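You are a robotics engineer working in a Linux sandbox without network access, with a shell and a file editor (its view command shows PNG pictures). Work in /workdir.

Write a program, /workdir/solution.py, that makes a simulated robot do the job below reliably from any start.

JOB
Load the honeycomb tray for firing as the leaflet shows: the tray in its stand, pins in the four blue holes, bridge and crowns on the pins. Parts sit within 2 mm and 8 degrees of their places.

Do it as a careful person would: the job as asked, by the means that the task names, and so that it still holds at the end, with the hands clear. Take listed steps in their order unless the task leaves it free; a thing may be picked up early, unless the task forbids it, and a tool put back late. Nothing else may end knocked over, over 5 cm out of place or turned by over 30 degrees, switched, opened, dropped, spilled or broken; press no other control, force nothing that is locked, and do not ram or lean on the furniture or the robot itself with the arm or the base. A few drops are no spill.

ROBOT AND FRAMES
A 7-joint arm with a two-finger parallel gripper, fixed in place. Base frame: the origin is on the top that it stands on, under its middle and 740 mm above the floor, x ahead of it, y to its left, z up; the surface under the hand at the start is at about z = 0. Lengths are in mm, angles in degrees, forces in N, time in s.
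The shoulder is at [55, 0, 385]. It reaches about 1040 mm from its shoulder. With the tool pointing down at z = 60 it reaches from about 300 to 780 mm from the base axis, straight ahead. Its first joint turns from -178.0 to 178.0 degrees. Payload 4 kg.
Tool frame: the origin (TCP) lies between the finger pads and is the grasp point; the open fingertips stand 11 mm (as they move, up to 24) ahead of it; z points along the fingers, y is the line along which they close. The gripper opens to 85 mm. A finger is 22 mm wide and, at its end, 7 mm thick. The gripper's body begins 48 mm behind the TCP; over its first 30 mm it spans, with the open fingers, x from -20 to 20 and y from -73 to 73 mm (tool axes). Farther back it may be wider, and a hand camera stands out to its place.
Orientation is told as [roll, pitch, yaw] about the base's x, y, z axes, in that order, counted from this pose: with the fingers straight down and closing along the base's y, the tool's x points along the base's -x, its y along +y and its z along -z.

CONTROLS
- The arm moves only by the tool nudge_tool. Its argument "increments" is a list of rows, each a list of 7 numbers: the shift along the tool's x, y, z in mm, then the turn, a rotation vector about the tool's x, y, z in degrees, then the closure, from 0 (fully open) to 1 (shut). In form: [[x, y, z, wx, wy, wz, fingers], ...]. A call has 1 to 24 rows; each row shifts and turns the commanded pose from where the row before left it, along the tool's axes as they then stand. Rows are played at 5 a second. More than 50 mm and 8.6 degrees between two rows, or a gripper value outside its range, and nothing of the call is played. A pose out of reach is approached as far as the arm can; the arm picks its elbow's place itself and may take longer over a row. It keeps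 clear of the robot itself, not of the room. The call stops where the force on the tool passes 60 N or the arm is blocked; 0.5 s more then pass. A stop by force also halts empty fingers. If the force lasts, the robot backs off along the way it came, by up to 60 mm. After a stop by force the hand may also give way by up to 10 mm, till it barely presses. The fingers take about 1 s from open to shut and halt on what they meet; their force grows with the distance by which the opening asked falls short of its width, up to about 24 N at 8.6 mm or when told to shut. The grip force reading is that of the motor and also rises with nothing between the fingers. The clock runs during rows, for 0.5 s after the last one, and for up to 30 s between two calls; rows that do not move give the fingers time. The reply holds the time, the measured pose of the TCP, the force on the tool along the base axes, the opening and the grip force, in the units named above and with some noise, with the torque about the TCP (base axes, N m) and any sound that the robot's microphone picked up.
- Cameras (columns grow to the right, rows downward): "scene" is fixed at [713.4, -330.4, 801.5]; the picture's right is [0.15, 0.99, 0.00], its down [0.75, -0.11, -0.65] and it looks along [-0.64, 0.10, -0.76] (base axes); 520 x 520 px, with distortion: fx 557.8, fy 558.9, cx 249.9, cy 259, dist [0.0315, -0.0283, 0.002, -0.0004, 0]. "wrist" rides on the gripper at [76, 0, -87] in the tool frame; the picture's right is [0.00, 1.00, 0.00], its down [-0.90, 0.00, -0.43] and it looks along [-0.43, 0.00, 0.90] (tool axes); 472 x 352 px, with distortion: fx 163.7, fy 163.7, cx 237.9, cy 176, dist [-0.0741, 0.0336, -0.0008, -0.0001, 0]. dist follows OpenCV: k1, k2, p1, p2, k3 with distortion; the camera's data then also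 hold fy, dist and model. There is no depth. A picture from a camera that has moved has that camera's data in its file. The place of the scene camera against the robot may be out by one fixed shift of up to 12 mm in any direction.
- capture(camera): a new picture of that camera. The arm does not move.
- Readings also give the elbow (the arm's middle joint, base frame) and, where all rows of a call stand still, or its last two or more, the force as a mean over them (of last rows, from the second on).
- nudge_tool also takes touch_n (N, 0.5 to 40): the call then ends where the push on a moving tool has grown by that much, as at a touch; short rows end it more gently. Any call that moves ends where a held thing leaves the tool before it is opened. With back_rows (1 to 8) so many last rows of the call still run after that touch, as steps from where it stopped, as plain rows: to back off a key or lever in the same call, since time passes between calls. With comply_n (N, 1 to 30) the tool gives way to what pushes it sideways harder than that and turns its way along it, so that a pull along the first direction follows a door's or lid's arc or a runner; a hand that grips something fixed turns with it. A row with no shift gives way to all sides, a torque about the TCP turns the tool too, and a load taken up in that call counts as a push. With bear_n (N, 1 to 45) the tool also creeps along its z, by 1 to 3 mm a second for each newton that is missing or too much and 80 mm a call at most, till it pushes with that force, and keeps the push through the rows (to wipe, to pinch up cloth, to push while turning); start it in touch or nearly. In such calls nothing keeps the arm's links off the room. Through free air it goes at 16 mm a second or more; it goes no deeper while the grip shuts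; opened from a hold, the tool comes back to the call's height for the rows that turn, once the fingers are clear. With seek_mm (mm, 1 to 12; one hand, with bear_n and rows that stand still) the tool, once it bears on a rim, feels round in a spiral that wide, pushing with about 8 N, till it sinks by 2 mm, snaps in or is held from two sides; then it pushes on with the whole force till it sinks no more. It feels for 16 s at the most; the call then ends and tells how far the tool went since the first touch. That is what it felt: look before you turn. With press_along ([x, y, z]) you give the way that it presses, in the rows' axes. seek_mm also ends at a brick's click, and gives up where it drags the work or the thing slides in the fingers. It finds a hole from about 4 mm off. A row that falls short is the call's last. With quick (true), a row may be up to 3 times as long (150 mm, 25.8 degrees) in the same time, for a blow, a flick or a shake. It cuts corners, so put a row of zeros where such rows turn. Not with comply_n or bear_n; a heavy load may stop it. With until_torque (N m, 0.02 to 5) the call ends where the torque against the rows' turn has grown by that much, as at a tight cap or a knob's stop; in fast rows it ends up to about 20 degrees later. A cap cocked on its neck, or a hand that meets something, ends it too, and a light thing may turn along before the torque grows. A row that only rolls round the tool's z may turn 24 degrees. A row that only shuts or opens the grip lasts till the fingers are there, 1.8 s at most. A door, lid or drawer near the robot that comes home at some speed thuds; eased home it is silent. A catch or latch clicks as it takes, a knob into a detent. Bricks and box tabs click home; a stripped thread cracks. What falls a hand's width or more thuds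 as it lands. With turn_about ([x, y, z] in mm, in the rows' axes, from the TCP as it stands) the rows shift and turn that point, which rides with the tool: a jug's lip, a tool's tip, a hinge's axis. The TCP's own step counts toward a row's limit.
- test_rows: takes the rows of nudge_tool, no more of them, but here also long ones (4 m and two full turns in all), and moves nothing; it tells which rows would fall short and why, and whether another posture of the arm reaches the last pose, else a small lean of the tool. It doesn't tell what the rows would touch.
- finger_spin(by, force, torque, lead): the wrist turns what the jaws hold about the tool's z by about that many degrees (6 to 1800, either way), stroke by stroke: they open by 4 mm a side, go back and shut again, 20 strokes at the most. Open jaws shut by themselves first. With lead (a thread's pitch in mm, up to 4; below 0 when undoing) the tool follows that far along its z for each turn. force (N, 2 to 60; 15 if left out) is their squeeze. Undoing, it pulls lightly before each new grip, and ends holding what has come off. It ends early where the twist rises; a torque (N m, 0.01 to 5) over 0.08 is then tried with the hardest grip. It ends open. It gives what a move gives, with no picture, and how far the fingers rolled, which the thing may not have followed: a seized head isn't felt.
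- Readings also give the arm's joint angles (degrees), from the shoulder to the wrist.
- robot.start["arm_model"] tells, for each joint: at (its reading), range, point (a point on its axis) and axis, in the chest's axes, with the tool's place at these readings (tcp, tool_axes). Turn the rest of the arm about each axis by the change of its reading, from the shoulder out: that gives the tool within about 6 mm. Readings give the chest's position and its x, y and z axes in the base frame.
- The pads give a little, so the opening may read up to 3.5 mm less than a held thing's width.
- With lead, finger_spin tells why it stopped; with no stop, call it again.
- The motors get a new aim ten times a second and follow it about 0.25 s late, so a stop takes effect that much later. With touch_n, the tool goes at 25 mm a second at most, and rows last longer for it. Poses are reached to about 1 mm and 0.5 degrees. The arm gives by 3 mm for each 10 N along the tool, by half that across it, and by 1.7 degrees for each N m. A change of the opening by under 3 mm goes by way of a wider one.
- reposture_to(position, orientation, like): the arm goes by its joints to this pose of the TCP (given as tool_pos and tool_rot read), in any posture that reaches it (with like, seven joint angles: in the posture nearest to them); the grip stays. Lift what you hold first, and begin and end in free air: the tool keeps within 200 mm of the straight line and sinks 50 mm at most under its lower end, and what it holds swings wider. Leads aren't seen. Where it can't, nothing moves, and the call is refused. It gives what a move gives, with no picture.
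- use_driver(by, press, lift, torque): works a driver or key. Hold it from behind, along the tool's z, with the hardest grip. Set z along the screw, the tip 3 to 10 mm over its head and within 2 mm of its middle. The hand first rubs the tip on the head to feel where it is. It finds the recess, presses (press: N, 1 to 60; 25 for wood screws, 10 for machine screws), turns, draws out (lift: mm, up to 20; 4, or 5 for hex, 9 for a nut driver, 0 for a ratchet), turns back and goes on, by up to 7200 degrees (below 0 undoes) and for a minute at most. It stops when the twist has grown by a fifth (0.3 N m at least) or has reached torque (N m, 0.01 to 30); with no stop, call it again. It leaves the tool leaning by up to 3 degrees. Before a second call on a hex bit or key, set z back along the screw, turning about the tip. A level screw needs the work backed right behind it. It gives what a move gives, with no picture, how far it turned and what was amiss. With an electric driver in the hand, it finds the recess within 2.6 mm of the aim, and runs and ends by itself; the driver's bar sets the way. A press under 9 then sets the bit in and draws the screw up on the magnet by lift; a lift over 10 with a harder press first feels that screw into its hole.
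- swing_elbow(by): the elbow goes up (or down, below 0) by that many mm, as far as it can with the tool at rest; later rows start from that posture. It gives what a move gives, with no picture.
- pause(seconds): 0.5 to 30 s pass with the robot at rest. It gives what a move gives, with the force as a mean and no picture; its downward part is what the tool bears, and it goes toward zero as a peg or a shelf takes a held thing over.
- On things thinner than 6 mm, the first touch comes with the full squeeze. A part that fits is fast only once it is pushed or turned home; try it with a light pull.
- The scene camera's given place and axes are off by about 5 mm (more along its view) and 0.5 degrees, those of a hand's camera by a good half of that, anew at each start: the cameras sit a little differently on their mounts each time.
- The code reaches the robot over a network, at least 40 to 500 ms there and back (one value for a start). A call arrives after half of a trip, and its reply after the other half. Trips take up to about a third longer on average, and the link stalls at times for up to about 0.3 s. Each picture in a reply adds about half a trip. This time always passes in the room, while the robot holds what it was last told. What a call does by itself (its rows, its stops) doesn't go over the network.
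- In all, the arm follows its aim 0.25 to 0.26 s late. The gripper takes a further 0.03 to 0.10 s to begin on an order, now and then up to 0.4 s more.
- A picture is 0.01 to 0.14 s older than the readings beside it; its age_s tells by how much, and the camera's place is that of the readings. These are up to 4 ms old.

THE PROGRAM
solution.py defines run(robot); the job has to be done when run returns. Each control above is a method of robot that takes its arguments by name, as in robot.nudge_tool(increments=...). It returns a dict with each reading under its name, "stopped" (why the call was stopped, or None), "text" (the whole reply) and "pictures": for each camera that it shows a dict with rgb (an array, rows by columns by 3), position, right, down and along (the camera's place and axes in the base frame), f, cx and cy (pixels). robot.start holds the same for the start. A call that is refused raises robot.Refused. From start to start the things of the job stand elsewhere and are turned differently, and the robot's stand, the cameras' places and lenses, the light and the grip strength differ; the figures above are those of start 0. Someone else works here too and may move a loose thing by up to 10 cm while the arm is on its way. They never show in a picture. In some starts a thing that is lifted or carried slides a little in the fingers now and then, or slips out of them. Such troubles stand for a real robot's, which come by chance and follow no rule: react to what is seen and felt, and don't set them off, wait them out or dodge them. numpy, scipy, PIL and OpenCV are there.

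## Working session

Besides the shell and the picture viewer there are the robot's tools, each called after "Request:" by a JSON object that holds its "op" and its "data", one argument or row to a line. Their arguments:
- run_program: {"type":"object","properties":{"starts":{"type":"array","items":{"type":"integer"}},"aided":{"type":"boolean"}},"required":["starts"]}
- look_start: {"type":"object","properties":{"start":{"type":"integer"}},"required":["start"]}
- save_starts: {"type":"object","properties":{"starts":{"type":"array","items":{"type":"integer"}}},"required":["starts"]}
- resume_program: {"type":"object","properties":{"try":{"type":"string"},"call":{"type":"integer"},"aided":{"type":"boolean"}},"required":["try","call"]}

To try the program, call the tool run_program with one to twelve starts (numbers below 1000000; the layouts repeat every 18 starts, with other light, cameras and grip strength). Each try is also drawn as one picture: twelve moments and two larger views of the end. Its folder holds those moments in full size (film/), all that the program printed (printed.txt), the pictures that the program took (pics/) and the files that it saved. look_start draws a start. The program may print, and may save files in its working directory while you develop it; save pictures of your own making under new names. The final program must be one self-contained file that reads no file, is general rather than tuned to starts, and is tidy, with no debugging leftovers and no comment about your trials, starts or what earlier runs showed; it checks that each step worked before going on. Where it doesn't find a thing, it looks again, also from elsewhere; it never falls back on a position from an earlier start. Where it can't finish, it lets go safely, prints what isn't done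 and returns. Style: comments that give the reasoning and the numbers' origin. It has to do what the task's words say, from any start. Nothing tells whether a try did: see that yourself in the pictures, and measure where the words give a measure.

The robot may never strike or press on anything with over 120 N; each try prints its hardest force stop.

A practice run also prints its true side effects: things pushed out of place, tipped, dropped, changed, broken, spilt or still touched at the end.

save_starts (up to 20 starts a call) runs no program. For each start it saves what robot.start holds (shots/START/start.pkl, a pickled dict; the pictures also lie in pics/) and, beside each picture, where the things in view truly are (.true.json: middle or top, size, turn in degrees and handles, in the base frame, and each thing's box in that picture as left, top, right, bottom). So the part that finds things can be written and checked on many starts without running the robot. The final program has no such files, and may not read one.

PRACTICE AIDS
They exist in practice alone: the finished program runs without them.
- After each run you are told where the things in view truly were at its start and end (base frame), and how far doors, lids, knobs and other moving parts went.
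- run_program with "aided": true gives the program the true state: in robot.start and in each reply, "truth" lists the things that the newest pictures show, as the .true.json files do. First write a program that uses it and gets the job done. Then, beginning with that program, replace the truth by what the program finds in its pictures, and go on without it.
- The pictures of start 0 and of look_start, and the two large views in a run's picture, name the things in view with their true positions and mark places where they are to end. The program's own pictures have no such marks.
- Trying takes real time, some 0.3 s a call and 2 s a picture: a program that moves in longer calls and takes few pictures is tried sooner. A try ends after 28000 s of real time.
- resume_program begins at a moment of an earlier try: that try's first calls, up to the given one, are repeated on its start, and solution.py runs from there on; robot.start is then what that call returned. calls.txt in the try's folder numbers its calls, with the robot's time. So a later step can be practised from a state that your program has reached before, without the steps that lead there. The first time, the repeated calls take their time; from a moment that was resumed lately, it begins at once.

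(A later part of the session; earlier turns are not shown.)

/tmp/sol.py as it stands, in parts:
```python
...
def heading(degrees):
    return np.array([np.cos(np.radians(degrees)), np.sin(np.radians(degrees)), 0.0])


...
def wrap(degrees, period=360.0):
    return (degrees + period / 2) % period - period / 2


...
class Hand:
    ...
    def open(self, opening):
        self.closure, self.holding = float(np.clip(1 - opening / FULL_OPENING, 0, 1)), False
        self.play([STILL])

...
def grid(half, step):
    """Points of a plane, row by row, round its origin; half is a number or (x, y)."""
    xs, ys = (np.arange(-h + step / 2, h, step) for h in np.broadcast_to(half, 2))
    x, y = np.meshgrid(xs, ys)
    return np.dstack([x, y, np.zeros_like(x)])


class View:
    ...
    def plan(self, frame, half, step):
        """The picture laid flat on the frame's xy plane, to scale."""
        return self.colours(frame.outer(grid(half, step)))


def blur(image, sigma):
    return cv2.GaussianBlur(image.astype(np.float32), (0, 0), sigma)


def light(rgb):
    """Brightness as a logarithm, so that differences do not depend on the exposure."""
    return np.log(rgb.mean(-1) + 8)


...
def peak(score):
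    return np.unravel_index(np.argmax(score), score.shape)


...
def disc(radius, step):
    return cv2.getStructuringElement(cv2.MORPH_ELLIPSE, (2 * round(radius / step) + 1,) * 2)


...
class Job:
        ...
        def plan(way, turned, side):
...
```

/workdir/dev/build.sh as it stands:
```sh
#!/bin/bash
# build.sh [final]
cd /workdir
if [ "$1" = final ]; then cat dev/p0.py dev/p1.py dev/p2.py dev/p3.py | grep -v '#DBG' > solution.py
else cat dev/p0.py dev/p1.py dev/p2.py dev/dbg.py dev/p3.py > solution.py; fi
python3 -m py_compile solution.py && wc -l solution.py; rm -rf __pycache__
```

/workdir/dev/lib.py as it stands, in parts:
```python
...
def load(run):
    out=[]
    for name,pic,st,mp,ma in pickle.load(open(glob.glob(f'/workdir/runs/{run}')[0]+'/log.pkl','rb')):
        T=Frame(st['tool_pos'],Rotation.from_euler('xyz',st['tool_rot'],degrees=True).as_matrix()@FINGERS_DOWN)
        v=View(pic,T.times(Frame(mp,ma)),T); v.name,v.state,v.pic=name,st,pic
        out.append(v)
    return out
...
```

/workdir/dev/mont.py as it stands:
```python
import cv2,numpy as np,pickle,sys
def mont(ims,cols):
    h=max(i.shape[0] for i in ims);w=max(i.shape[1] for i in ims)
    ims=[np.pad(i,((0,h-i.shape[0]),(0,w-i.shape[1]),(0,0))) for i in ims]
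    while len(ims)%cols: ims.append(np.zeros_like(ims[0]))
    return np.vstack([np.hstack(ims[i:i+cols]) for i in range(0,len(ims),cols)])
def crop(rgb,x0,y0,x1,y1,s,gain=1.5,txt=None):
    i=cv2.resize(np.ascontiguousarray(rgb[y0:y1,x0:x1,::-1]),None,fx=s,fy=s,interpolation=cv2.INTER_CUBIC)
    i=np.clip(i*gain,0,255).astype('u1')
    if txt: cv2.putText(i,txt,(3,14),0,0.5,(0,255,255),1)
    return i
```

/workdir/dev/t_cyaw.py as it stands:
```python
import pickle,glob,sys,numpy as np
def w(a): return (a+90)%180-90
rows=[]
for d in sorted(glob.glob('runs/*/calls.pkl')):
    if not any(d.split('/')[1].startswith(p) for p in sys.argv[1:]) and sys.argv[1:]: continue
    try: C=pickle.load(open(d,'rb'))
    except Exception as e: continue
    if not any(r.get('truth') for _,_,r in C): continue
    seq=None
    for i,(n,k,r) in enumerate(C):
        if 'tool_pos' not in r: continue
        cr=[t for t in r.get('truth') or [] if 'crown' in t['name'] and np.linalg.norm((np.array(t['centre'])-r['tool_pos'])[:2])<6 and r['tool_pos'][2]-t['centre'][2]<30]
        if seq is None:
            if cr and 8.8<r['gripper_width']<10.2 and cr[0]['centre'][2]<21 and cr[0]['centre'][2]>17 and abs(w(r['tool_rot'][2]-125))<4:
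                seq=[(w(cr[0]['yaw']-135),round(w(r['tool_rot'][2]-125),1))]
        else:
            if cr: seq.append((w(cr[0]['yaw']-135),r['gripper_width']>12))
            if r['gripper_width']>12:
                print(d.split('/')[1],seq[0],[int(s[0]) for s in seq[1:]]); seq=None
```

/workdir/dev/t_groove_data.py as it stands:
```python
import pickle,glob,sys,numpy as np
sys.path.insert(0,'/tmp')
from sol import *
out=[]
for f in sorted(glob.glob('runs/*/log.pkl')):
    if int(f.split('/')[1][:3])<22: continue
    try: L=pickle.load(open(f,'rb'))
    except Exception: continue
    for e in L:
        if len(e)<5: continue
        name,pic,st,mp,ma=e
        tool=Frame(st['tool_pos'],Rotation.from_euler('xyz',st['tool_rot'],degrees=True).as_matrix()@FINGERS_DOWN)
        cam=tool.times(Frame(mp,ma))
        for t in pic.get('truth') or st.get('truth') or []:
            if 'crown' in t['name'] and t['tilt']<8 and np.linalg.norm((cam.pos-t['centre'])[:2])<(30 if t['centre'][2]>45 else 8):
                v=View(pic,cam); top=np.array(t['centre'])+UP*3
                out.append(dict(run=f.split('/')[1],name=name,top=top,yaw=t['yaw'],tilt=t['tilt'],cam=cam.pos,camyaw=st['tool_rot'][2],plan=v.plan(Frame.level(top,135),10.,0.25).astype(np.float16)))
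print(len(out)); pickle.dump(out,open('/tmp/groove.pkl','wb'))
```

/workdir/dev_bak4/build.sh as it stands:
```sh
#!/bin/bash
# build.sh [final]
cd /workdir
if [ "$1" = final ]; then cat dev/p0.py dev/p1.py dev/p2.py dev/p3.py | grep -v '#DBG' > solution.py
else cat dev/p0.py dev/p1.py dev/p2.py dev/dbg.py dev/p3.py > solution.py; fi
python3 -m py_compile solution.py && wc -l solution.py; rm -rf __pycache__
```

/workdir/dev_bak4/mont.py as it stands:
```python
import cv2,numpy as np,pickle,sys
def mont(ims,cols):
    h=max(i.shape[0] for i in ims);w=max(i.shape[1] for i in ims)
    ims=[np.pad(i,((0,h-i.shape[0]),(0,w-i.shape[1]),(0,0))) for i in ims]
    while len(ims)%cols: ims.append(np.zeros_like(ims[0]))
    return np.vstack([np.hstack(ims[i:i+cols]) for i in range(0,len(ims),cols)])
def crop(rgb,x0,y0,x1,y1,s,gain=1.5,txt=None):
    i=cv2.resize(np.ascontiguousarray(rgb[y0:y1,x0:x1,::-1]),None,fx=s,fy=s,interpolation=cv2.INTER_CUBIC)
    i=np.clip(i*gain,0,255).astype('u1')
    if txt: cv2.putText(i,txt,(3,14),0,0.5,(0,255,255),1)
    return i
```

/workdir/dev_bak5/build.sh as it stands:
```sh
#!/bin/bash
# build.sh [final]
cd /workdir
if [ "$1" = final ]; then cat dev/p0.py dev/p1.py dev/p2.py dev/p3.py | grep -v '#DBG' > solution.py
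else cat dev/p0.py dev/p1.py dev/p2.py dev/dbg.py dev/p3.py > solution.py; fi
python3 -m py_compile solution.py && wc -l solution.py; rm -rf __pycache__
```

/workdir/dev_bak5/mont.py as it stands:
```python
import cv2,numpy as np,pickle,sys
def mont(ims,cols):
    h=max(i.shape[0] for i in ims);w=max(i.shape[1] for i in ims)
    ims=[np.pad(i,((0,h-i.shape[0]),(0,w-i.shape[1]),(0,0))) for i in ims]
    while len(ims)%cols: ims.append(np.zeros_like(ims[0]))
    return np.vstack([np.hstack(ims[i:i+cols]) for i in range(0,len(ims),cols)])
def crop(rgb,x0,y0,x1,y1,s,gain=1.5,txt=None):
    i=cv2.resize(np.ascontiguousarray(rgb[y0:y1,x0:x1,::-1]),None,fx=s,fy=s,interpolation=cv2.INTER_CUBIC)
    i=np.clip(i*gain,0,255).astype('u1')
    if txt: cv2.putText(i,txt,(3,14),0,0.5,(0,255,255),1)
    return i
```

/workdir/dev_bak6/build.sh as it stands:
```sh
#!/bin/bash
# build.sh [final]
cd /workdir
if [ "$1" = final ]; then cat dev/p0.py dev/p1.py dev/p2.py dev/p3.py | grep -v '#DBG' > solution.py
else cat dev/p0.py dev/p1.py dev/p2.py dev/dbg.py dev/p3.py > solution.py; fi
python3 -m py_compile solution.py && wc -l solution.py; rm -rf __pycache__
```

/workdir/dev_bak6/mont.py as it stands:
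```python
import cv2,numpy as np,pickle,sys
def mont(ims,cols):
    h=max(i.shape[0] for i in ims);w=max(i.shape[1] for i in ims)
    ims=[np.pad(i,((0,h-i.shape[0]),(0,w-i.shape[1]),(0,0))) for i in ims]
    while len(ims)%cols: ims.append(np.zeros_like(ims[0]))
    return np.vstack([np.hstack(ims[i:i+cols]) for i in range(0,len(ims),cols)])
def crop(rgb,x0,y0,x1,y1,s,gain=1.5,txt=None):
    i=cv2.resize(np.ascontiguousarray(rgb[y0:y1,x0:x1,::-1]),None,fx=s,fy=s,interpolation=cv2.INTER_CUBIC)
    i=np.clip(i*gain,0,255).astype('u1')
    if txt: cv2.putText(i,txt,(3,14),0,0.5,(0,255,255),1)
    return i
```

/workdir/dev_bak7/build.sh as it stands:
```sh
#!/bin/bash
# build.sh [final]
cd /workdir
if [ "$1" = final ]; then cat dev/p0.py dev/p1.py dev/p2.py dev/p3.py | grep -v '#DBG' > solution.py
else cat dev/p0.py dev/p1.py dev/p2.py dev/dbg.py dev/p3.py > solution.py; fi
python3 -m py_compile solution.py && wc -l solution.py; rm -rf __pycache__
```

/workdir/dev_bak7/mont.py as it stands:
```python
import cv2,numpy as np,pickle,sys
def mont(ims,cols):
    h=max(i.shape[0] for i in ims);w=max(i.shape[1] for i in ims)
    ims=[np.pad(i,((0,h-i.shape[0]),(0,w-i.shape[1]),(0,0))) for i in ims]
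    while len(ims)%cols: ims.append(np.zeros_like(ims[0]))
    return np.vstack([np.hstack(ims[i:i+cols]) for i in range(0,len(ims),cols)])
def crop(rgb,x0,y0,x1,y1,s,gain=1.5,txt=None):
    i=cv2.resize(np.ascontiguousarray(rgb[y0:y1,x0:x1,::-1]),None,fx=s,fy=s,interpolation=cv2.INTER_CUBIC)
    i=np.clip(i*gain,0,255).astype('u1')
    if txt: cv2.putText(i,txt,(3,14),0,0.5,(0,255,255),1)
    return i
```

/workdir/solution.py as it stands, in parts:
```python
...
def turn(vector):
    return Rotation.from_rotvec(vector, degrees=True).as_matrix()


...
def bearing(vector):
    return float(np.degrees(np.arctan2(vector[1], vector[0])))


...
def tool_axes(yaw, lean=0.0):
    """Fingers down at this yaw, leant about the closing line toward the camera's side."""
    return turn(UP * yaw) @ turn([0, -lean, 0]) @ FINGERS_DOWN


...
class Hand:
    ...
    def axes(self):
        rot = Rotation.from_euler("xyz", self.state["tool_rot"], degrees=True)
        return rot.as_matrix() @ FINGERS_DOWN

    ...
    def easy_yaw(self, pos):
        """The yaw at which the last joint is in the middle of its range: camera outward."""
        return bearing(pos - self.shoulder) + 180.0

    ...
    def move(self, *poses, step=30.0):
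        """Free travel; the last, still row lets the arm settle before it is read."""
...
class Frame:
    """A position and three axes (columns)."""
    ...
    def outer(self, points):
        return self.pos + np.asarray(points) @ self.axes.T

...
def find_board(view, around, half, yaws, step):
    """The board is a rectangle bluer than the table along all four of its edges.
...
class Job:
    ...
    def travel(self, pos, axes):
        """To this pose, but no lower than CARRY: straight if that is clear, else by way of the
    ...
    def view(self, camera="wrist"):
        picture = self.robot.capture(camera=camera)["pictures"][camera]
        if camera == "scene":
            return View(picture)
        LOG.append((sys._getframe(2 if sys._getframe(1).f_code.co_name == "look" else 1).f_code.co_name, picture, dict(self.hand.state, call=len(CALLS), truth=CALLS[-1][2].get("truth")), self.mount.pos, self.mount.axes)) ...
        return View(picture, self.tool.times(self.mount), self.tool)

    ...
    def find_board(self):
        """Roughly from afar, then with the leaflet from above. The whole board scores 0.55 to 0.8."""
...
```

Request:
{"op": "run_program", "data": {
  "starts": [40,44,45,52,54,57,63,65,84,115,142,189],
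  "aided": true
}}

```text
start 40: the program ran to its end; ended at 565 s after 372 calls; force stops 0; side effects: none; picture: runs/064_start40/film.png
truly, at the start (base frame, mm): honeycomb tray middle [199.0, -198.0, 7.0], turned -11.0 degrees; firing pin middle [226.0, -452.0, 20.0], turned -45.0 degrees; firing pin middle [204.0, -430.0, 20.0], turned -45.0 degrees; firing pin middle [181.0, -407.0, 20.0], turned -45.0 degrees; firing pin middle [249.0, -475.0, 20.0], turned -45.0 degrees; unglazed crown middle [57.0, -283.0, 19.0], turned 135.0 degrees; unglazed crown middle [29.0, -254.0, 19.0], turned 135.0 degrees; porcelain bridge middle [85.0, -226.0, 19.0], turned 135.0 degrees; steel tray stand middle [145.0, -322.0, 16.0], turned 135.0 degrees; firing board middle [145.0, -322.0, 10.0], turned 135.0 degrees
truly, at the end (base frame, mm): honeycomb tray middle [146.0, -322.0, 29.0], turned 135.0 degrees; firing pin middle [146.0, -301.0, 40.0], turned -46.0 degrees; firing pin middle [128.0, -326.0, 40.0], turned -45.0 degrees; firing pin middle [167.0, -322.0, 40.0], turned -45.0 degrees; unglazed crown middle [146.0, -301.0, 51.0], turned 144.0 degrees; unglazed crown middle [167.0, -321.0, 51.0], turned 135.0 degrees; porcelain bridge middle [135.0, -332.0, 51.0], turned 136.0 degrees; steel tray stand middle [145.0, -322.0, 16.0], turned 135.0 degrees; firing board middle [145.0, -322.0, 10.0], turned 135.0 degrees; leaflet middle [-48.0, -476.0, 133.0], turned 147.0 degrees

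start 44: the program ran to its end; ended at 611 s after 379 calls; force stops 0; side effects: none; picture: runs/064_start44/film.png
truly, at the start (base frame, mm): honeycomb tray middle [325.0, -423.0, 13.0], turned 128.0 degrees; firing pin middle [226.0, -452.0, 20.0], turned -45.0 degrees; firing pin middle [204.0, -430.0, 20.0], turned -45.0 degrees; firing pin middle [181.0, -407.0, 20.0], turned -45.0 degrees; firing pin middle [249.0, -475.0, 20.0], turned -45.0 degrees; unglazed crown middle [57.0, -283.0, 19.0], turned 135.0 degrees; unglazed crown middle [29.0, -254.0, 19.0], turned 135.0 degrees; porcelain bridge middle [85.0, -226.0, 19.0], turned 135.0 degrees; leaflet middle [9.0, -524.0, 133.0], turned 129.0 degrees; steel tray stand middle [145.0, -322.0, 16.0], turned 135.0 degrees; firing board middle [145.0, -322.0, 10.0], turned 135.0 degrees; folded teal shirt middle [470.0, -652.0, 29.0], turned 136.0 degrees; folded teal shirt middle [467.0, -659.0, 9.0], turned 134.0 degrees
truly, at the end (base frame, mm): honeycomb tray middle [145.0, -321.0, 29.0], turned 135.0 degrees; unglazed crown middle [146.0, -300.0, 51.0], turned 122.0 degrees; unglazed crown middle [167.0, -321.0, 51.0], turned 126.0 degrees; porcelain bridge middle [135.0, -332.0, 51.0], turned 136.0 degrees; steel tray stand middle [145.0, -321.0, 16.0], turned 135.0 degrees; firing board middle [145.0, -321.0, 10.0], turned 135.0 degrees; leaflet middle [9.0, -524.0, 133.0], turned 129.0 degrees

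start 45: the program ran to its end; ended at 558 s after 367 calls; force stops 0; side effects: none; picture: runs/064_start45/film.png
truly, at the start (base frame, mm): honeycomb tray middle [263.0, -420.0, 13.0], turned -51.0 degrees; firing pin middle [226.0, -452.0, 20.0], turned -45.0 degrees; firing pin middle [181.0, -407.0, 20.0], turned -45.0 degrees; unglazed crown middle [57.0, -283.0, 19.0], turned 135.0 degrees; unglazed crown middle [29.0, -254.0, 19.0], turned 135.0 degrees; porcelain bridge middle [85.0, -226.0, 19.0], turned 135.0 degrees; leaflet middle [-87.0, -471.0, 133.0], turned 145.0 degrees; steel tray stand middle [145.0, -322.0, 16.0], turned 135.0 degrees; firing board middle [145.0, -322.0, 10.0], turned 135.0 degrees
truly, at the end (base frame, mm): honeycomb tray middle [145.0, -322.0, 29.0], turned 135.0 degrees; unglazed crown middle [146.0, -301.0, 51.0], turned 145.0 degrees; unglazed crown middle [167.0, -322.0, 51.0], turned 149.0 degrees; porcelain bridge middle [135.0, -332.0, 51.0], turned 137.0 degrees; steel tray stand middle [145.0, -322.0, 16.0], turned 135.0 degrees; firing board middle [145.0, -322.0, 10.0], turned 135.0 degrees; leaflet middle [-87.0, -471.0, 133.0], turned 145.0 degrees

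start 52: the program ran to its end; ended at 584 s after 361 calls; force stops 0; side effects: none; picture: runs/064_start52/film.png
truly, at the start (base frame, mm): honeycomb tray middle [314.0, -420.0, 13.0], turned -74.0 degrees; firing pin middle [226.0, -452.0, 20.0], turned -45.0 degrees; firing pin middle [204.0, -430.0, 20.0], turned -45.0 degrees; firing pin middle [181.0, -407.0, 20.0], turned -45.0 degrees; firing pin middle [249.0, -475.0, 20.0], turned -45.0 degrees; unglazed crown middle [57.0, -283.0, 19.0], turned 135.0 degrees; unglazed crown middle [29.0, -254.0, 19.0], turned 135.0 degrees; porcelain bridge middle [85.0, -226.0, 19.0], turned 135.0 degrees; leaflet middle [-50.0, -523.0, 133.0], turned 141.0 degrees; steel tray stand middle [145.0, -322.0, 16.0], turned 135.0 degrees; firing board middle [145.0, -322.0, 10.0], turned 135.0 degrees
truly, at the end (base frame, mm): honeycomb tray middle [146.0, -322.0, 29.0], turned 135.0 degrees; firing pin middle [146.0, -300.0, 40.0], turned -44.0 degrees; firing pin middle [141.0, -339.0, 40.0], turned -45.0 degrees; firing pin middle [167.0, -322.0, 40.0], turned -45.0 degrees; unglazed crown middle [146.0, -300.0, 51.0], turned 134.0 degrees; unglazed crown middle [168.0, -322.0, 51.0], turned 141.0 degrees; porcelain bridge middle [135.0, -332.0, 51.0], turned 136.0 degrees; steel tray stand middle [145.0, -322.0, 16.0], turned 135.0 degrees; firing board middle [145.0, -322.0, 10.0], turned 135.0 degrees; leaflet middle [-50.0, -523.0, 133.0], turned 141.0 degrees

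start 54: the program ran to its end; ended at 578 s after 363 calls; force stops 0; side effects: none; picture: runs/064_start54/film.png
truly, at the start (base frame, mm): honeycomb tray middle [226.0, -206.0, 7.0], turned -5.0 degrees; firing pin middle [226.0, -452.0, 20.0], turned -45.0 degrees; firing pin middle [204.0, -430.0, 20.0], turned -45.0 degrees; firing pin middle [181.0, -407.0, 20.0], turned -45.0 degrees; firing pin middle [249.0, -475.0, 20.0], turned -45.0 degrees; unglazed crown middle [57.0, -283.0, 19.0], turned 135.0 degrees; unglazed crown middle [29.0, -254.0, 19.0], turned 135.0 degrees; porcelain bridge middle [85.0, -226.0, 19.0], turned 135.0 degrees; leaflet middle [-29.0, -507.0, 133.0], turned 133.0 degrees; steel tray stand middle [145.0, -322.0, 16.0], turned 135.0 degrees; firing board middle [145.0, -322.0, 10.0], turned 135.0 degrees
truly, at the end (base frame, mm): honeycomb tray middle [146.0, -322.0, 29.0], turned 135.0 degrees; unglazed crown middle [146.0, -301.0, 51.0], turned 147.0 degrees; unglazed crown middle [168.0, -322.0, 51.0], turned 148.0 degrees; porcelain bridge middle [135.0, -332.0, 51.0], turned 136.0 degrees; steel tray stand middle [145.0, -322.0, 16.0], turned 135.0 degrees; firing board middle [145.0, -322.0, 10.0], turned 135.0 degrees; leaflet middle [-29.0, -507.0, 133.0], turned 133.0 degrees

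start 57: the program ran to its end; ended at 577 s after 360 calls; force stops 0; side effects: none; picture: runs/064_start57/film.png
truly, at the start (base frame, mm): honeycomb tray middle [315.0, -431.0, 13.0], turned -8.0 degrees; firing pin middle [226.0, -452.0, 20.0], turned -45.0 degrees; firing pin middle [204.0, -430.0, 20.0], turned -45.0 degrees; firing pin middle [181.0, -407.0, 20.0], turned -45.0 degrees; firing pin middle [249.0, -475.0, 20.0], turned -45.0 degrees; unglazed crown middle [57.0, -283.0, 19.0], turned 135.0 degrees; unglazed crown middle [29.0, -254.0, 19.0], turned 135.0 degrees; porcelain bridge middle [85.0, -226.0, 19.0], turned 135.0 degrees; steel tray stand middle [145.0, -322.0, 16.0], turned 135.0 degrees; firing board middle [145.0, -322.0, 10.0], turned 135.0 degrees; leaflet middle [-117.0, -452.0, 133.0], turned 127.0 degrees
truly, at the end (base frame, mm): honeycomb tray middle [145.0, -321.0, 29.0], turned 135.0 degrees; firing pin middle [141.0, -338.0, 40.0], turned -45.0 degrees; firing pin middle [128.0, -325.0, 40.0], turned -45.0 degrees; firing pin middle [145.0, -300.0, 40.0], turned -46.0 degrees; firing pin middle [166.0, -321.0, 40.0], turned -45.0 degrees; unglazed crown middle [145.0, -300.0, 51.0], turned 129.0 degrees; unglazed crown middle [167.0, -321.0, 51.0], turned 141.0 degrees; porcelain bridge middle [135.0, -332.0, 51.0], turned 136.0 degrees; steel tray stand middle [145.0, -322.0, 16.0], turned 135.0 degrees; firing board middle [145.0, -322.0, 10.0], turned 135.0 degrees; leaflet middle [-117.0, -452.0, 133.0], turned 127.0 degrees

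start 63: the program ran to its end; ended at 572 s after 360 calls; force stops 0; side effects: none; picture: runs/064_start63/film.png
truly, at the start (base frame, mm): honeycomb tray middle [263.0, -420.0, 13.0], turned -51.0 degrees; firing pin middle [226.0, -453.0, 20.0], turned -45.0 degrees; firing pin middle [204.0, -430.0, 20.0], turned -45.0 degrees; firing pin middle [181.0, -407.0, 20.0], turned -45.0 degrees; firing pin middle [249.0, -475.0, 20.0], turned -45.0 degrees; unglazed crown middle [57.0, -283.0, 19.0], turned 135.0 degrees; unglazed crown middle [28.0, -254.0, 19.0], turned 135.0 degrees; porcelain bridge middle [85.0, -226.0, 19.0], turned 135.0 degrees; leaflet middle [-87.0, -471.0, 133.0], turned 145.0 degrees; steel tray stand middle [145.0, -322.0, 16.0], turned 135.0 degrees; firing board middle [145.0, -322.0, 10.0], turned 135.0 degrees
truly, at the end (base frame, mm): honeycomb tray middle [145.0, -321.0, 29.0], turned 135.0 degrees; unglazed crown middle [146.0, -300.0, 51.0], turned 146.0 degrees; unglazed crown middle [167.0, -322.0, 51.0], turned 146.0 degrees; porcelain bridge middle [135.0, -332.0, 51.0], turned 136.0 degrees; steel tray stand middle [145.0, -322.0, 16.0], turned 135.0 degrees; firing board middle [145.0, -322.0, 10.0], turned 135.0 degrees; leaflet middle [-87.0, -471.0, 133.0], turned 145.0 degrees

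start 65: the program ran to its end; ended at 678 s after 372 calls; force stops 0; side effects: none; picture: runs/064_start65/film.png
truly, at the start (base frame, mm): honeycomb tray middle [182.0, -480.0, 11.0], turned 63.0 degrees; firing pin middle [204.0, -430.0, 20.0], turned -45.0 degrees; firing pin middle [249.0, -475.0, 20.0], turned -45.0 degrees; unglazed crown middle [57.0, -283.0, 19.0], turned 135.0 degrees; unglazed crown middle [29.0, -254.0, 19.0], turned 135.0 degrees; porcelain bridge middle [85.0, -226.0, 19.0], turned 135.0 degrees; steel tray stand middle [145.0, -322.0, 16.0], turned 135.0 degrees; firing board middle [145.0, -322.0, 10.0], turned 135.0 degrees; folded teal shirt middle [470.0, -652.0, 29.0], turned 136.0 degrees; folded teal shirt middle [467.0, -659.0, 9.0], turned 134.0 degrees
truly, at the end (base frame, mm): honeycomb tray middle [146.0, -322.0, 29.0], turned 135.0 degrees; unglazed crown middle [167.0, -322.0, 51.0], turned 122.0 degrees; unglazed crown middle [146.0, -301.0, 51.0], turned 129.0 degrees; porcelain bridge middle [135.0, -332.0, 51.0], turned 136.0 degrees; steel tray stand middle [145.0, -322.0, 16.0], turned 135.0 degrees; firing board middle [145.0, -322.0, 10.0], turned 135.0 degrees; leaflet middle [-90.0, -453.0, 133.0], turned 128.0 degrees

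start 84: the program ran to its end; ended at 680 s after 387 calls; force stops 0; side effects: none; picture: runs/064_start84/film.png
truly, at the start (base frame, mm): honeycomb tray middle [314.0, -470.0, 10.0], turned 30.0 degrees; firing pin middle [226.0, -453.0, 20.0], turned -45.0 degrees; firing pin middle [204.0, -430.0, 20.0], turned -45.0 degrees; firing pin middle [181.0, -407.0, 20.0], turned -45.0 degrees; firing pin middle [249.0, -475.0, 20.0], turned -45.0 degrees; unglazed crown middle [57.0, -283.0, 19.0], turned 135.0 degrees; unglazed crown middle [28.0, -254.0, 19.0], turned 135.0 degrees; porcelain bridge middle [85.0, -226.0, 19.0], turned 135.0 degrees; leaflet middle [-115.0, -450.0, 133.0], turned 144.0 degrees; steel tray stand middle [145.0, -322.0, 16.0], turned 135.0 degrees; firing board middle [145.0, -322.0, 10.0], turned 135.0 degrees
truly, at the end (base frame, mm): honeycomb tray middle [145.0, -321.0, 29.0], turned 135.0 degrees; unglazed crown middle [145.0, -300.0, 51.0], turned 142.0 degrees; unglazed crown middle [167.0, -322.0, 51.0], turned 123.0 degrees; porcelain bridge middle [135.0, -332.0, 51.0], turned 137.0 degrees; steel tray stand middle [145.0, -322.0, 16.0], turned 135.0 degrees; firing board middle [145.0, -322.0, 10.0], turned 135.0 degrees; leaflet middle [-115.0, -450.0, 133.0], turned 144.0 degrees

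start 115: the program ran to its end; ended at 575 s after 378 calls; force stops 0; side effects: none; picture: runs/064_start115/film.png
truly, at the start (base frame, mm): honeycomb tray middle [243.0, -239.0, 7.0], turned -140.0 degrees; firing pin middle [226.0, -453.0, 20.0], turned -45.0 degrees; firing pin middle [204.0, -430.0, 20.0], turned -45.0 degrees; firing pin middle [181.0, -407.0, 20.0], turned -45.0 degrees; firing pin middle [249.0, -475.0, 20.0], turned -45.0 degrees; unglazed crown middle [57.0, -283.0, 19.0], turned 135.0 degrees; unglazed crown middle [28.0, -254.0, 19.0], turned 135.0 degrees; porcelain bridge middle [85.0, -226.0, 19.0], turned 135.0 degrees
truly, at the end (base frame, mm): honeycomb tray middle [145.0, -322.0, 29.0], turned 135.0 degrees; unglazed crown middle [146.0, -300.0, 51.0], turned 124.0 degrees; unglazed crown middle [167.0, -322.0, 51.0], turned 136.0 degrees; porcelain bridge middle [135.0, -332.0, 51.0], turned 136.0 degrees; steel tray stand middle [145.0, -322.0, 16.0], turned 135.0 degrees; firing board middle [145.0, -322.0, 10.0], turned 135.0 degrees; leaflet middle [-47.0, -490.0, 133.0], turned 125.0 degrees

start 142: the program ran to its end; ended at 824 s after 470 calls; force stops 0; side effects: none; picture: runs/064_start142/film.png
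truly, at the start (base frame, mm): honeycomb tray middle [314.0, -420.0, 13.0], turned -74.0 degrees; firing pin middle [226.0, -453.0, 20.0], turned -45.0 degrees; firing pin middle [204.0, -430.0, 20.0], turned -45.0 degrees; firing pin middle [181.0, -407.0, 20.0], turned -45.0 degrees; firing pin middle [249.0, -475.0, 20.0], turned -45.0 degrees; unglazed crown middle [57.0, -283.0, 19.0], turned 135.0 degrees; unglazed crown middle [28.0, -254.0, 19.0], turned 135.0 degrees; porcelain bridge middle [85.0, -226.0, 19.0], turned 135.0 degrees
truly, at the end (base frame, mm): honeycomb tray middle [145.0, -321.0, 29.0], turned 135.0 degrees; unglazed crown middle [145.0, -300.0, 51.0], turned 134.0 degrees; unglazed crown middle [166.0, -322.0, 51.0], turned 128.0 degrees; porcelain bridge middle [135.0, -332.0, 51.0], turned 136.0 degrees; steel tray stand middle [145.0, -322.0, 16.0], turned 135.0 degrees; firing board middle [145.0, -322.0, 10.0], turned 135.0 degrees; leaflet middle [-50.0, -523.0, 133.0], turned 141.0 degrees
A step failed: a bridge did not go into its place.
Fetching a fallen bridge.

start 189: the program ran to its end; ended at 617 s after 371 calls; force stops 0; side effects: none; picture: runs/064_start189/film.png
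truly, at the start (base frame, mm): honeycomb tray middle [263.0, -420.0, 13.0], turned -51.0 degrees; firing pin middle [226.0, -452.0, 20.0], turned -45.0 degrees; firing pin middle [204.0, -430.0, 20.0], turned -45.0 degrees; firing pin middle [181.0, -407.0, 20.0], turned -45.0 degrees; firing pin middle [249.0, -475.0, 20.0], turned -45.0 degrees; unglazed crown middle [57.0, -283.0, 19.0], turned 135.0 degrees; unglazed crown middle [29.0, -254.0, 19.0], turned 135.0 degrees; porcelain bridge middle [85.0, -226.0, 19.0], turned 135.0 degrees; steel tray stand middle [145.0, -322.0, 16.0], turned 135.0 degrees; firing board middle [145.0, -322.0, 10.0], turned 135.0 degrees
truly, at the end (base frame, mm): honeycomb tray middle [145.0, -321.0, 29.0], turned 135.0 degrees; unglazed crown middle [146.0, -300.0, 51.0], turned 124.0 degrees; unglazed crown middle [167.0, -322.0, 51.0], turned 134.0 degrees; porcelain bridge middle [135.0, -332.0, 51.0], turned 136.0 degrees; steel tray stand middle [145.0, -322.0, 16.0], turned 135.0 degrees; firing board middle [145.0, -322.0, 10.0], turned 135.0 degrees; leaflet middle [-87.0, -471.0, 133.0], turned 145.0 degrees
```

```bash
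cd /workdir && grep -h TWIST runs/064_*/say.txt | awk '{printf "%s %.0f %.0f | %d %d %d  %s %s %s t%s\n",$1,$2,$3,$4,$5,$6,$7,$8,$9,$10}' | head -80 | awk '{printf "%s%s",substr($0,7,24),(NR%4?"   ":"\n")}'; echo; awk '/^bridge/{f=1} f' runs/064_start142/say.txt | cut -c1-150 | head -60; python3 dev/t_cyaw.py 064 | cut -c1-90
```

```text
134 133 | 134 133 133  [   134 123 | 133 122 122  [   133 141 | 132 139 139  [   122 144 | 122 144 144  [
139 124 | 139 124 124  [   144 135 | 144 135 136  [   134 122 | 133 121 122  [   134 134 | 133 133 133  [
122 126 | 122 126 125  [   133 146 | 133 146 146  [   125 134 | 125 134 134  [   146 128 | 146 128 128  [
135 131 | 134 130 130  [   132 140 | 132 140 140  [   130 127 | 130 126 126  [   140 146 | 139 145 145  [
126 124 | 126 124 124  [   145 134 | 145 134 134  [   134 123 | 134 123 123  [   135 125 | 135 125 125  [
123 140 | 123 140 140  [   125 148 | 125 148 148  [   140 146 | 139 145 144  [   148 135 | 148 135 135  [
133 131 | 133 130 130  [   134 134 | 133 133 133  [   130 142 | 130 142 142  [   133 130 | 131 127 127  [
142 122 | 141 122 122  [   127 126 | 127 126 126  [   134 140 | 134 141 141  [   134 135 | 134 136 135  [
141 122 | 140 121 121  [   135 137 | 135 137 137  [   121 145 | 121 145 145  [   137 149 | 137 149 149  [
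135 133 | 135 133 133  [   135 125 | 135 125 125  [   133 124 | 133 124 124  [   125 125 | 124 124 124  [
124 133 | 124 134 134  [   124 142 | 123 141 141  [   135 124 | 134 123 123  [   134 133 | 132 131 131  [
123 139 | 123 139 139  [   131 145 | 131 145 145  [   139 146 | 139 147 147  [   145 148 | 145 148 148  [
134 136 | 135 137 137  [   134 122 | 133 121 121  [   137 126 | 135 124 124  [   121 129 | 121 129 129  [
124 129 | 124 129 129  [   129 142 | 128 141 141  [   134 131 | 133 130 130  [   135 128 | 134 127 127  [
130 141 | 129 141 141  [   127 131 | 126 129 129  [   141 147 | 141 147 146  [   129 147 | 129 146 146  [
134 139 | 134 139 139  [   135 130 | 135 131 130  [   139 124 | 138 123 123  [   130 122 | 130 122 122  [
123 129 | 123 129 129  [   122 122 | 122 122 122  [   135 126 | 135 126 126  [   135 130 | 135 130 130  [
126 125 | 125 124 124  [   130 136 | 130 136 136  [   124 142 | 125 142 142  [   136 124 | 136 123 123  [

bridge [110.65 -25.48 18.50] [-0.03 0.53 0.00] -0.08
gripped 9.70 19.20 [-1.05 -0.24 22.15] [0.00 -0.30 0.30] [[136.00 0]]
over [0.48 0.54 2.77]
down [0.29 -0.15 -0.33] [-0.70 -0.90 0.10] 9.70
over [-0.20 -1.06 2.44]
down [-0.20 -0.86 -0.86] [0.70 -0.80 -0.40] 9.70
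over [-0.06 -0.11 3.56]
down [-0.46 -0.31 -1.84] [0.20 -0.40 2.30] 9.70
over [-0.14 0.41 3.31]
down [-0.04 -0.49 -1.79] [-0.40 0.50 0.40] 9.70
over [-0.05 0.09 2.87]
down [0.05 -0.41 -1.73] [0.50 -0.60 0.60] 9.70
over [-0.77 -0.28 3.18]
down [-0.27 -1.08 -1.92] [-0.30 0.80 1.40] 9.70
over [0.03 -0.31 3.24]
down [-0.07 -0.71 -1.86] [0.50 0.00 1.20] 9.70
over [-0.38 -0.17 3.10]
down [-0.08 -0.47 -1.80] [0.10 -0.60 1.40] 9.70
over [-0.04 -0.21 3.28]
down [0.06 -0.51 -1.82] [0.30 -0.40 0.60] 9.70
over [-0.16 -0.16 3.05]
down [-0.04 0.07 -1.85] [-0.30 0.70 1.30] 9.70
over [-0.12 -0.39 2.87]
down [-0.72 0.51 -1.83] [0.10 0.20 0.50] 9.70
over [-0.07 -0.26 3.18]
down [-0.17 -0.66 -1.82] [-0.80 -0.70 0.90] 9.70
over [-0.24 0.16 3.40]
down [-0.21 -0.17 -1.81] [0.20 0.20 1.30] 9.70
over [0.04 -0.10 3.10]
down [-0.06 -0.50 -1.90] [-0.50 0.50 1.60] 9.70
over [-0.14 -1.07 2.95]
down [-0.04 -0.77 -1.85] [0.10 0.90 1.60] 9.70
   laid [0.44 -0.61 3.81] [-0.80 0.90 1.00]
RETRY a bridge did not go into its place [272.10 -395.40 32.60] [-141.77 -37.97 32.60]
inspect [1.00 1.00 1.00 1.00] [0.09 -0.33 0.00] -0.16 0.15
   new -105 False 399.75 [-137.52 -39.00 10.00] -42.42
   new 105 False 12.07 [109.69 -19.50 10.00] 131.58
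spot [-137.01 -38.05 6.00] -104.77 -42.83
   stance hollow -0.01 grooves 5.64
on spot [0.07 0.82 4.50] -42.39 None [[137.00 0]]
   floor at [-137.68 -38.70 6.16] [-0.60 0.90 1.10]
gripped 9.60 19.40 [-0.06 0.37 25.20] [0.70 -0.80 0.40] [[139.00 2]]
over [-0.02 -0.07 2.58]
down [0.08 -0.17 -6.52] [0.10 -0.10 0.40] 9.60
inspect [2.00 2.00 1.00 1.00] [0.03 -0.37 0.00] -0.13 0.14
crown [90.16 34.69 18.50] [0.08 0.90 0.00] -5.29
gripped 9.00 16.70 [-0.35 0.11 20.30] [0.30 -0.20 1.20] [[135.00 0]]
over [-0.12 -0.14 2.38]
down [-0.42 -0.54 -6.22] [0.50 0.20 1.80] 9.00
inspect [2.00 2.00 2.00 1.00] [-0.04 -0.35 0.00] -0.21 0.20
crown [130.34 34.62 18.50] [0.49 0.80 0.00] -4.40
gripped 9.20 18.80 [-0.43 -0.51 20.63] [0.70 -0.10 1.70] [[135.00 0]]
over [0.06 -0.33 3.87]
down [-0.04 -0.13 -5.93] [0.40 -0.40 0.30] 9.20
inspect [2.00 2.00 2.00 2.00] [0.23 -0.49 0.00] -0.06 0.18
TWIST 134.00 122.50 133.00 121.00 122.00 [146.00 -300.00 51.00] 0
TWIST 134.00 133.78 133.00 133.00 133.00 [167.00 -322.00 51.00] 0
TWIST 122.00 125.88 122.00 126.00 125.00 [145.00 -300.00 51.00] 0
TWIST 133.00 145.62 133.00 146.00 146.00 [167.00 -322.00 51.00] 0
TWIST 125.00 134.21 125.00 134.00 134.00 [145.00 -300.00 51.00] 0
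064_start115 (-1.0, 0.0) [-1, -1, -1, -1, -1, -1, -1, -1, -1, -1, -1, -1]
064_start115 (0.0, -0.3) [0, 0, -1, -1, -1, -1, -1]
064_start142 (0.0, 0.4) [0, 0, -1, -1, -1, -1, -1]
064_start142 (0.0, 0.4) [0, 0, 0, 0, -1, -1, -1, -1, -1, -1, -1]
064_start189 (0.0, 0.1) [0, 0, 0, 0, 0, 0, 0, 0, 0, 0]
064_start189 (0.0, -0.2) [0, 0, -2, -2, -2, -2, -2, -2, -2, -2, -3, -3, -3, -3, -3, -3, -3
064_start40 (-1.0, -0.1) [-1, -1, -1, -1, -1, -1, -1, -1]
064_start40 (0.0, 0.1) [0, 0, 0, 0, 0, 0, 0, 0, 0, 0]
064_start44 (0.0, 0.0) [0, -1, -1, -1, -1, -1, -1, -1, -1, -2]
064_start44 (-1.0, -0.5) [-1, -1, -1, -1, -1, -1, -1, -1, -1, -1, -1, -1, -1, -1, -1, -1, 
064_start45 (-1.0, 0.3) [-1, -1, -1, -1, -1, -1, -1, -1]
064_start45 (-1.0, 0.1) [-1, -1, -1, -1, -1, -1, -1]
064_start52 (0.0, 0.1) [0, 0, 0, 0, 0, 0, 0]
064_start52 (0.0, 0.3) [0, 0, 0, 0, 0, 0, 0]
064_start54 (0.0, -0.3) [0, 0, 0, 0, 0, 0, 0]
064_start54 (0.0, -0.1) [0, 0, -1, -1, -1, -1, -1]
064_start57 (0.0, 0.2) [0, 0, 0, 0, 0, 0, 0, 0, -1]
064_start57 (-1.0, 0.1) [-1, -1, -2, -2, -2, -2, -1]
064_start63 (0.0, 0.2) [0, 0, 0, -1, -1, -1, -1]
064_start63 (0.0, 0.5) [0, 0, 0, 0, 0, 0]
064_start65 (-1.0, -0.1) [-1, -1, -1, -1, -1, -1, -1, -1, -1]
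064_start65 (0.0, -0.1) [0, 0, -1, -1, -1, -1, 0]
064_start84 (0.0, 0.2) [0, 0, 0, 0, 0, 0, 0]
064_start84 (0.0, 0.4) [0, 0, 0, 0, 0, 0]
```

```bash
cd /workdir && sed -i 's/<22: continue/<64: continue/; s/t\[.centre.\]\[2\]>45 else 8/t["centre"][2]>45 else 8/' dev/t_groove_data.py && sed -i 's/<(30 if/<(8 if/' dev/t_groove_data.py && python3 dev/t_groove_data.py && python3 - <<'E'
import pickle,sys,numpy as np,collections
sys.path.insert(0,'/workdir/dev')
from mont import *
D=pickle.load(open('/tmp/groove.pkl','rb'))
print(collections.Counter((round(d['top'][2]),d['name']) for d in D))
ims=[]
runs=sorted({d['run'] for d in D})
for rr in (runs[:6],runs[6:]):
  for name in ('near','nearer'):
    for r in rr:
        d=[d for d in D if d['run']==r and d['name']==name][0]; p=d['plan'].astype(np.float32); p=p/np.percentile(p,98)*255
        ims.append(crop(p[::-1],8,8,72,72,3.8,1.0,f"{d['run'][4:]} {d['yaw']:.0f} {name}"))
cv2.imwrite('/workdir/pics/groove.png',mont(ims,6))
E
```

```text
312
Counter({(54, 'near'): 96, (54, 'side'): 96, (54, 'nearer'): 96, (22, 'fetch'): 24})
```

View /workdir/pics/groove.png

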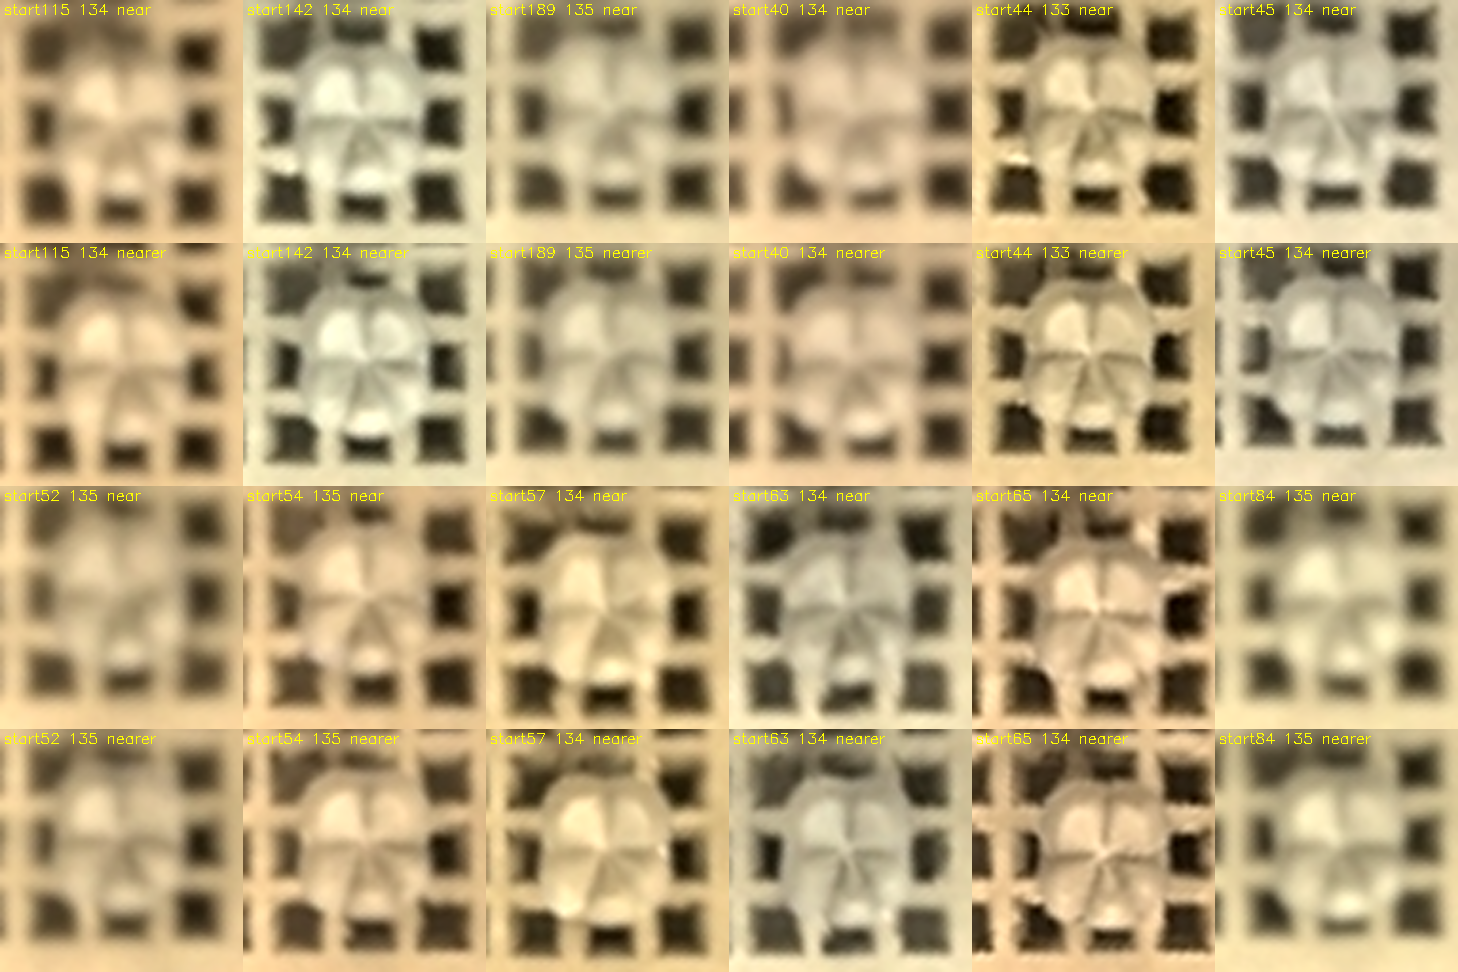

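```bash
cd /workdir && cat > dev/t_groove.py <<'E'
import pickle,sys,numpy as np,cv2,itertools
sys.path.insert(0,'/tmp')
from sol import *
D=[d for d in pickle.load(open('/tmp/groove.pkl','rb'))]
step=0.25
def measure(plan,G=(0,90,180,243,297),r0=0.8,r1=3.3,sig=0.25,mode='tophat',rad=1.0,wid=0.35,angles=np.arange(-180,180,1.0)):
    img=blur(light(plan.astype(np.float32)),sig/step)
    if mode=='tophat': dark=cv2.morphologyEx(img,cv2.MORPH_BLACKHAT,disc(rad,step))
    elif mode=='dog': dark=blur(img,rad/step)-img
    c=24
    dark=dark[40-c:40+c,40-c:40+c]
    pts=grid(4.0,step); r=np.linalg.norm(pts,axis=-1); mask=((r>r0)&(r<r1)).astype(np.float32)
    best=[]
    for a in angles:
        d=np.min([np.linalg.norm(pts-np.maximum(pts@heading(a+g),0)[...,None]*heading(a+g),axis=-1) for g in G],0)
        pat=np.exp(-d**2/2/wid**2).astype(np.float32)
        s=cv2.matchTemplate(dark,pat,cv2.TM_CCOEFF_NORMED,mask=mask)
        best.append((s.max(),a,peak(s)))
    return max(best)
if __name__=='__main__':
  for kw in eval(sys.argv[1]):
    out=[]
    for name in ('near','nearer'):
        e=[];sc=[]
        for d in D:
            if d['name']!=name: continue
            s,a,at=measure(d['plan'],angles=np.arange(-24,24.1,1.0),**kw); e.append(wrap(a+135-d['yaw'])); sc.append(s)
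        e=np.array(e); out.append('%s mean %.1f sd %.1f max %.0f score %.2f min %.2f'%(name,e.mean(),e.std(),abs(e-e.mean()).max(),np.mean(sc),np.min(sc)))
    print(kw,*out,sep=' | ',flush=True)
E
python3 dev/t_groove.py "[{},dict(mode='dog'),dict(mode='dog',rad=0.7),dict(rad=1.5),dict(r1=3.0),dict(r1=3.6),dict(r0=0.0),dict(r0=1.5)]"
```

```text
{} | near mean 1.4 sd 1.1 max 4 score 0.73 min 0.62 | nearer mean 1.3 sd 1.0 max 4 score 0.77 min 0.66
{'mode': 'dog'} | near mean 1.4 sd 1.2 max 4 score 0.69 min 0.57 | nearer mean 1.4 sd 1.0 max 4 score 0.73 min 0.60
{'mode': 'dog', 'rad': 0.7} | near mean 1.6 sd 1.3 max 3 score 0.72 min 0.59 | nearer mean 1.5 sd 1.1 max 4 score 0.75 min 0.61
{'rad': 1.5} | near mean 1.4 sd 1.1 max 3 score 0.70 min 0.55 | nearer mean 1.5 sd 1.0 max 4 score 0.75 min 0.64
{'r1': 3.0} | near mean 1.2 sd 1.2 max 4 score 0.71 min 0.60 | nearer mean 1.2 sd 1.0 max 3 score 0.75 min 0.64
{'r1': 3.6} | near mean 1.6 sd 1.1 max 3 score 0.74 min 0.63 | nearer mean 1.7 sd 1.0 max 3 score 0.78 min 0.67
{'r0': 0.0} | near mean 1.3 sd 1.1 max 4 score 0.67 min 0.55 | nearer mean 1.3 sd 1.0 max 4 score 0.71 min 0.56
{'r0': 1.5} | near mean 1.3 sd 1.1 max 4 score 0.80 min 0.68 | nearer mean 1.4 sd 1.0 max 4 score 0.83 min 0.71
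```

```bash
cd /workdir && ls -t pics | head -80 | tr '\n' ' '; ls -d runs/00[0-5]*; ls shots/0 shots/0/pics; python3 -c "
import json;d=json.load(open('shots/0/pics/000_scene.true.json'));
for t in (d if isinstance(d,list) else d.get('things',d)): print(t)" | cut -c1-300
```

```text
groove.png m189.png m196.png m184.png a.png spot.png rec.png strip.png crowns_end.png m.png runs/002_start1
runs/003_start0
runs/004_start0
runs/005_start0
shots/0:
pics
start.pkl

shots/0/pics:
000_scene.json
000_scene.png
000_scene.true.json
000_wrist.json
000_wrist.png
000_wrist.true.json
{'name': 'honeycomb tray', 'centre': [226.0, -206.0, 7.0], 'size': [56.0, 56.0, 13.0], 'yaw': -5.0, 'tilt': 0, 'foot_top_z': [0.0, 13.0], 'box': [265, 330, 302, 365]}
{'name': 'firing pin', 'centre': [226.0, -452.0, 20.0], 'size': [5.0, 5.0, 25.0], 'yaw': -45.0, 'tilt': 0, 'foot_top_z': [7.0, 32.0], 'box': [128, 357, 132, 365]}
{'name': 'firing pin', 'centre': [204.0, -430.0, 20.0], 'size': [5.0, 5.0, 25.0], 'yaw': -45.0, 'tilt': 0, 'foot_top_z': [7.0, 32.0], 'box': [143, 343, 147, 351]}
{'name': 'firing pin', 'centre': [181.0, -407.0, 20.0], 'size': [5.0, 5.0, 25.0], 'yaw': -45.0, 'tilt': 0, 'foot_top_z': [7.0, 32.0], 'box': [156, 330, 160, 337]}
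{'name': 'firing pin', 'centre': [249.0, -475.0, 20.0], 'size': [5.0, 5.0, 25.0], 'yaw': -45.0, 'tilt': 0, 'foot_top_z': [7.0, 32.0], 'box': [114, 372, 118, 379]}
{'name': 'unglazed crown', 'centre': [57.0, -283.0, 19.0], 'size': [8.0, 10.0, 9.0], 'yaw': 135.0, 'tilt': 0, 'foot_top_z': [14.0, 23.0], 'box': [221, 267, 227, 272]}
{'name': 'unglazed crown', 'centre': [29.0, -254.0, 19.0], 'size': [8.0, 10.0, 9.0], 'yaw': 135.0, 'tilt': 0, 'foot_top_z': [14.0, 23.0], 'box': [235, 253, 241, 259]}
{'name': 'porcelain bridge', 'centre': [85.0, -226.0, 19.0], 'size': [26.0, 10.0, 9.0], 'yaw': 135.0, 'tilt': 0, 'foot_top_z': [14.0, 23.0], 'box': [252, 272, 264, 284]}
{'name': 'leaflet', 'centre': [-29.0, -507.0, 133.0], 'size': [420.0, 193.0, 265.0], 'yaw': 133.0, 'tilt': 0, 'foot_top_z': [0.0, 265.0], 'box': [-23, 71, 213, 356]}
{'name': 'steel tray stand', 'centre': [145.0, -322.0, 16.0], 'size': [92.0, 92.0, 20.0], 'yaw': 135.0, 'tilt': 0, 'foot_top_z': [6.0, 27.0], 'box': [181, 289, 235, 337]}
{'name': 'firing board', 'centre': [145.0, -322.0, 10.0], 'size': [400.0, 150.0, 19.0], 'yaw': 135.0, 'tilt': 0, 'foot_top_z': [0.0, 19.0], 'box': [92, 231, 308, 430]}
```

```bash
cd /workdir && cat > dev/x_leaflet.py <<'E'


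def _leaf_run(self):
    self.find_board()
    hand, L = self.hand, self.leaflet
    way = bearing(L.axes[:, 1])
    flat, upright = tool_axes(way + 180, -50), tool_axes(way + 180)
    above = np.array([*self.board.outer([-60, 0, 0])[:2], 220.0])
    self.travel(above, upright)
    hand.move((above, turn(35 * heading(hand.easy_yaw(above) + 90)) @ upright), (above, flat))
    n = 0
    for z in (70, 150):
        for x in (150, 75, 0, -75, -150)[::1 if z == 70 else -1]:
            try:
                hand.move((L.outer([x, -45, z]), flat))
                v = self.view()
                plane = Frame(L.outer([x, 0, z + 10]), L.axes @ turn([90, 0, 0]))
                cv2.imwrite(f"leaf_{x}_{z}.png", np.clip(v.plan(plane, 80.0, 0.25)[::-1, :, ::-1] * 1.2, 0, 255).astype("u1"))
            except Retry as e:
                print(x, z, e)
    hand.move((above, flat))
Job.run = _leaf_run
E
bash dev/build.sh && cat dev/x_leaflet.py >> solution.py
```

```text
1596 solution.py
```

Request:
{"op": "run_program", "data": {
  "starts": [65],
  "aided": true
}}

```text
start 65: the program ran to its end; ended at 62 s after 28 calls; force stops 0; side effects: none; picture: runs/065_start65/film.png
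truly, at the start (base frame, mm): honeycomb tray middle [182.0, -480.0, 11.0], turned 63.0 degrees; firing pin middle [204.0, -430.0, 20.0], turned -45.0 degrees; firing pin middle [249.0, -475.0, 20.0], turned -45.0 degrees; unglazed crown middle [57.0, -283.0, 19.0], turned 135.0 degrees; unglazed crown middle [29.0, -254.0, 19.0], turned 135.0 degrees; porcelain bridge middle [85.0, -226.0, 19.0], turned 135.0 degrees; steel tray stand middle [145.0, -322.0, 16.0], turned 135.0 degrees; firing board middle [145.0, -322.0, 10.0], turned 135.0 degrees; folded teal shirt middle [470.0, -652.0, 29.0], turned 136.0 degrees; folded teal shirt middle [467.0, -659.0, 9.0], turned 134.0 degrees
truly, at the end (base frame, mm): honeycomb tray middle [182.0, -480.0, 11.0], turned 63.0 degrees; firing pin middle [204.0, -430.0, 20.0], turned -45.0 degrees; firing pin middle [249.0, -475.0, 20.0], turned -45.0 degrees; unglazed crown middle [29.0, -254.0, 19.0], turned 135.0 degrees; steel tray stand middle [145.0, -322.0, 16.0], turned 135.0 degrees; firing board middle [145.0, -322.0, 10.0], turned 135.0 degrees; leaflet middle [-90.0, -453.0, 133.0], turned 128.0 degrees; folded teal shirt middle [470.0, -652.0, 29.0], turned 136.0 degrees
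150 70 the arm fell short of its goal
75 70 the arm fell short of its goal
150 150 the arm fell short of its goal
```

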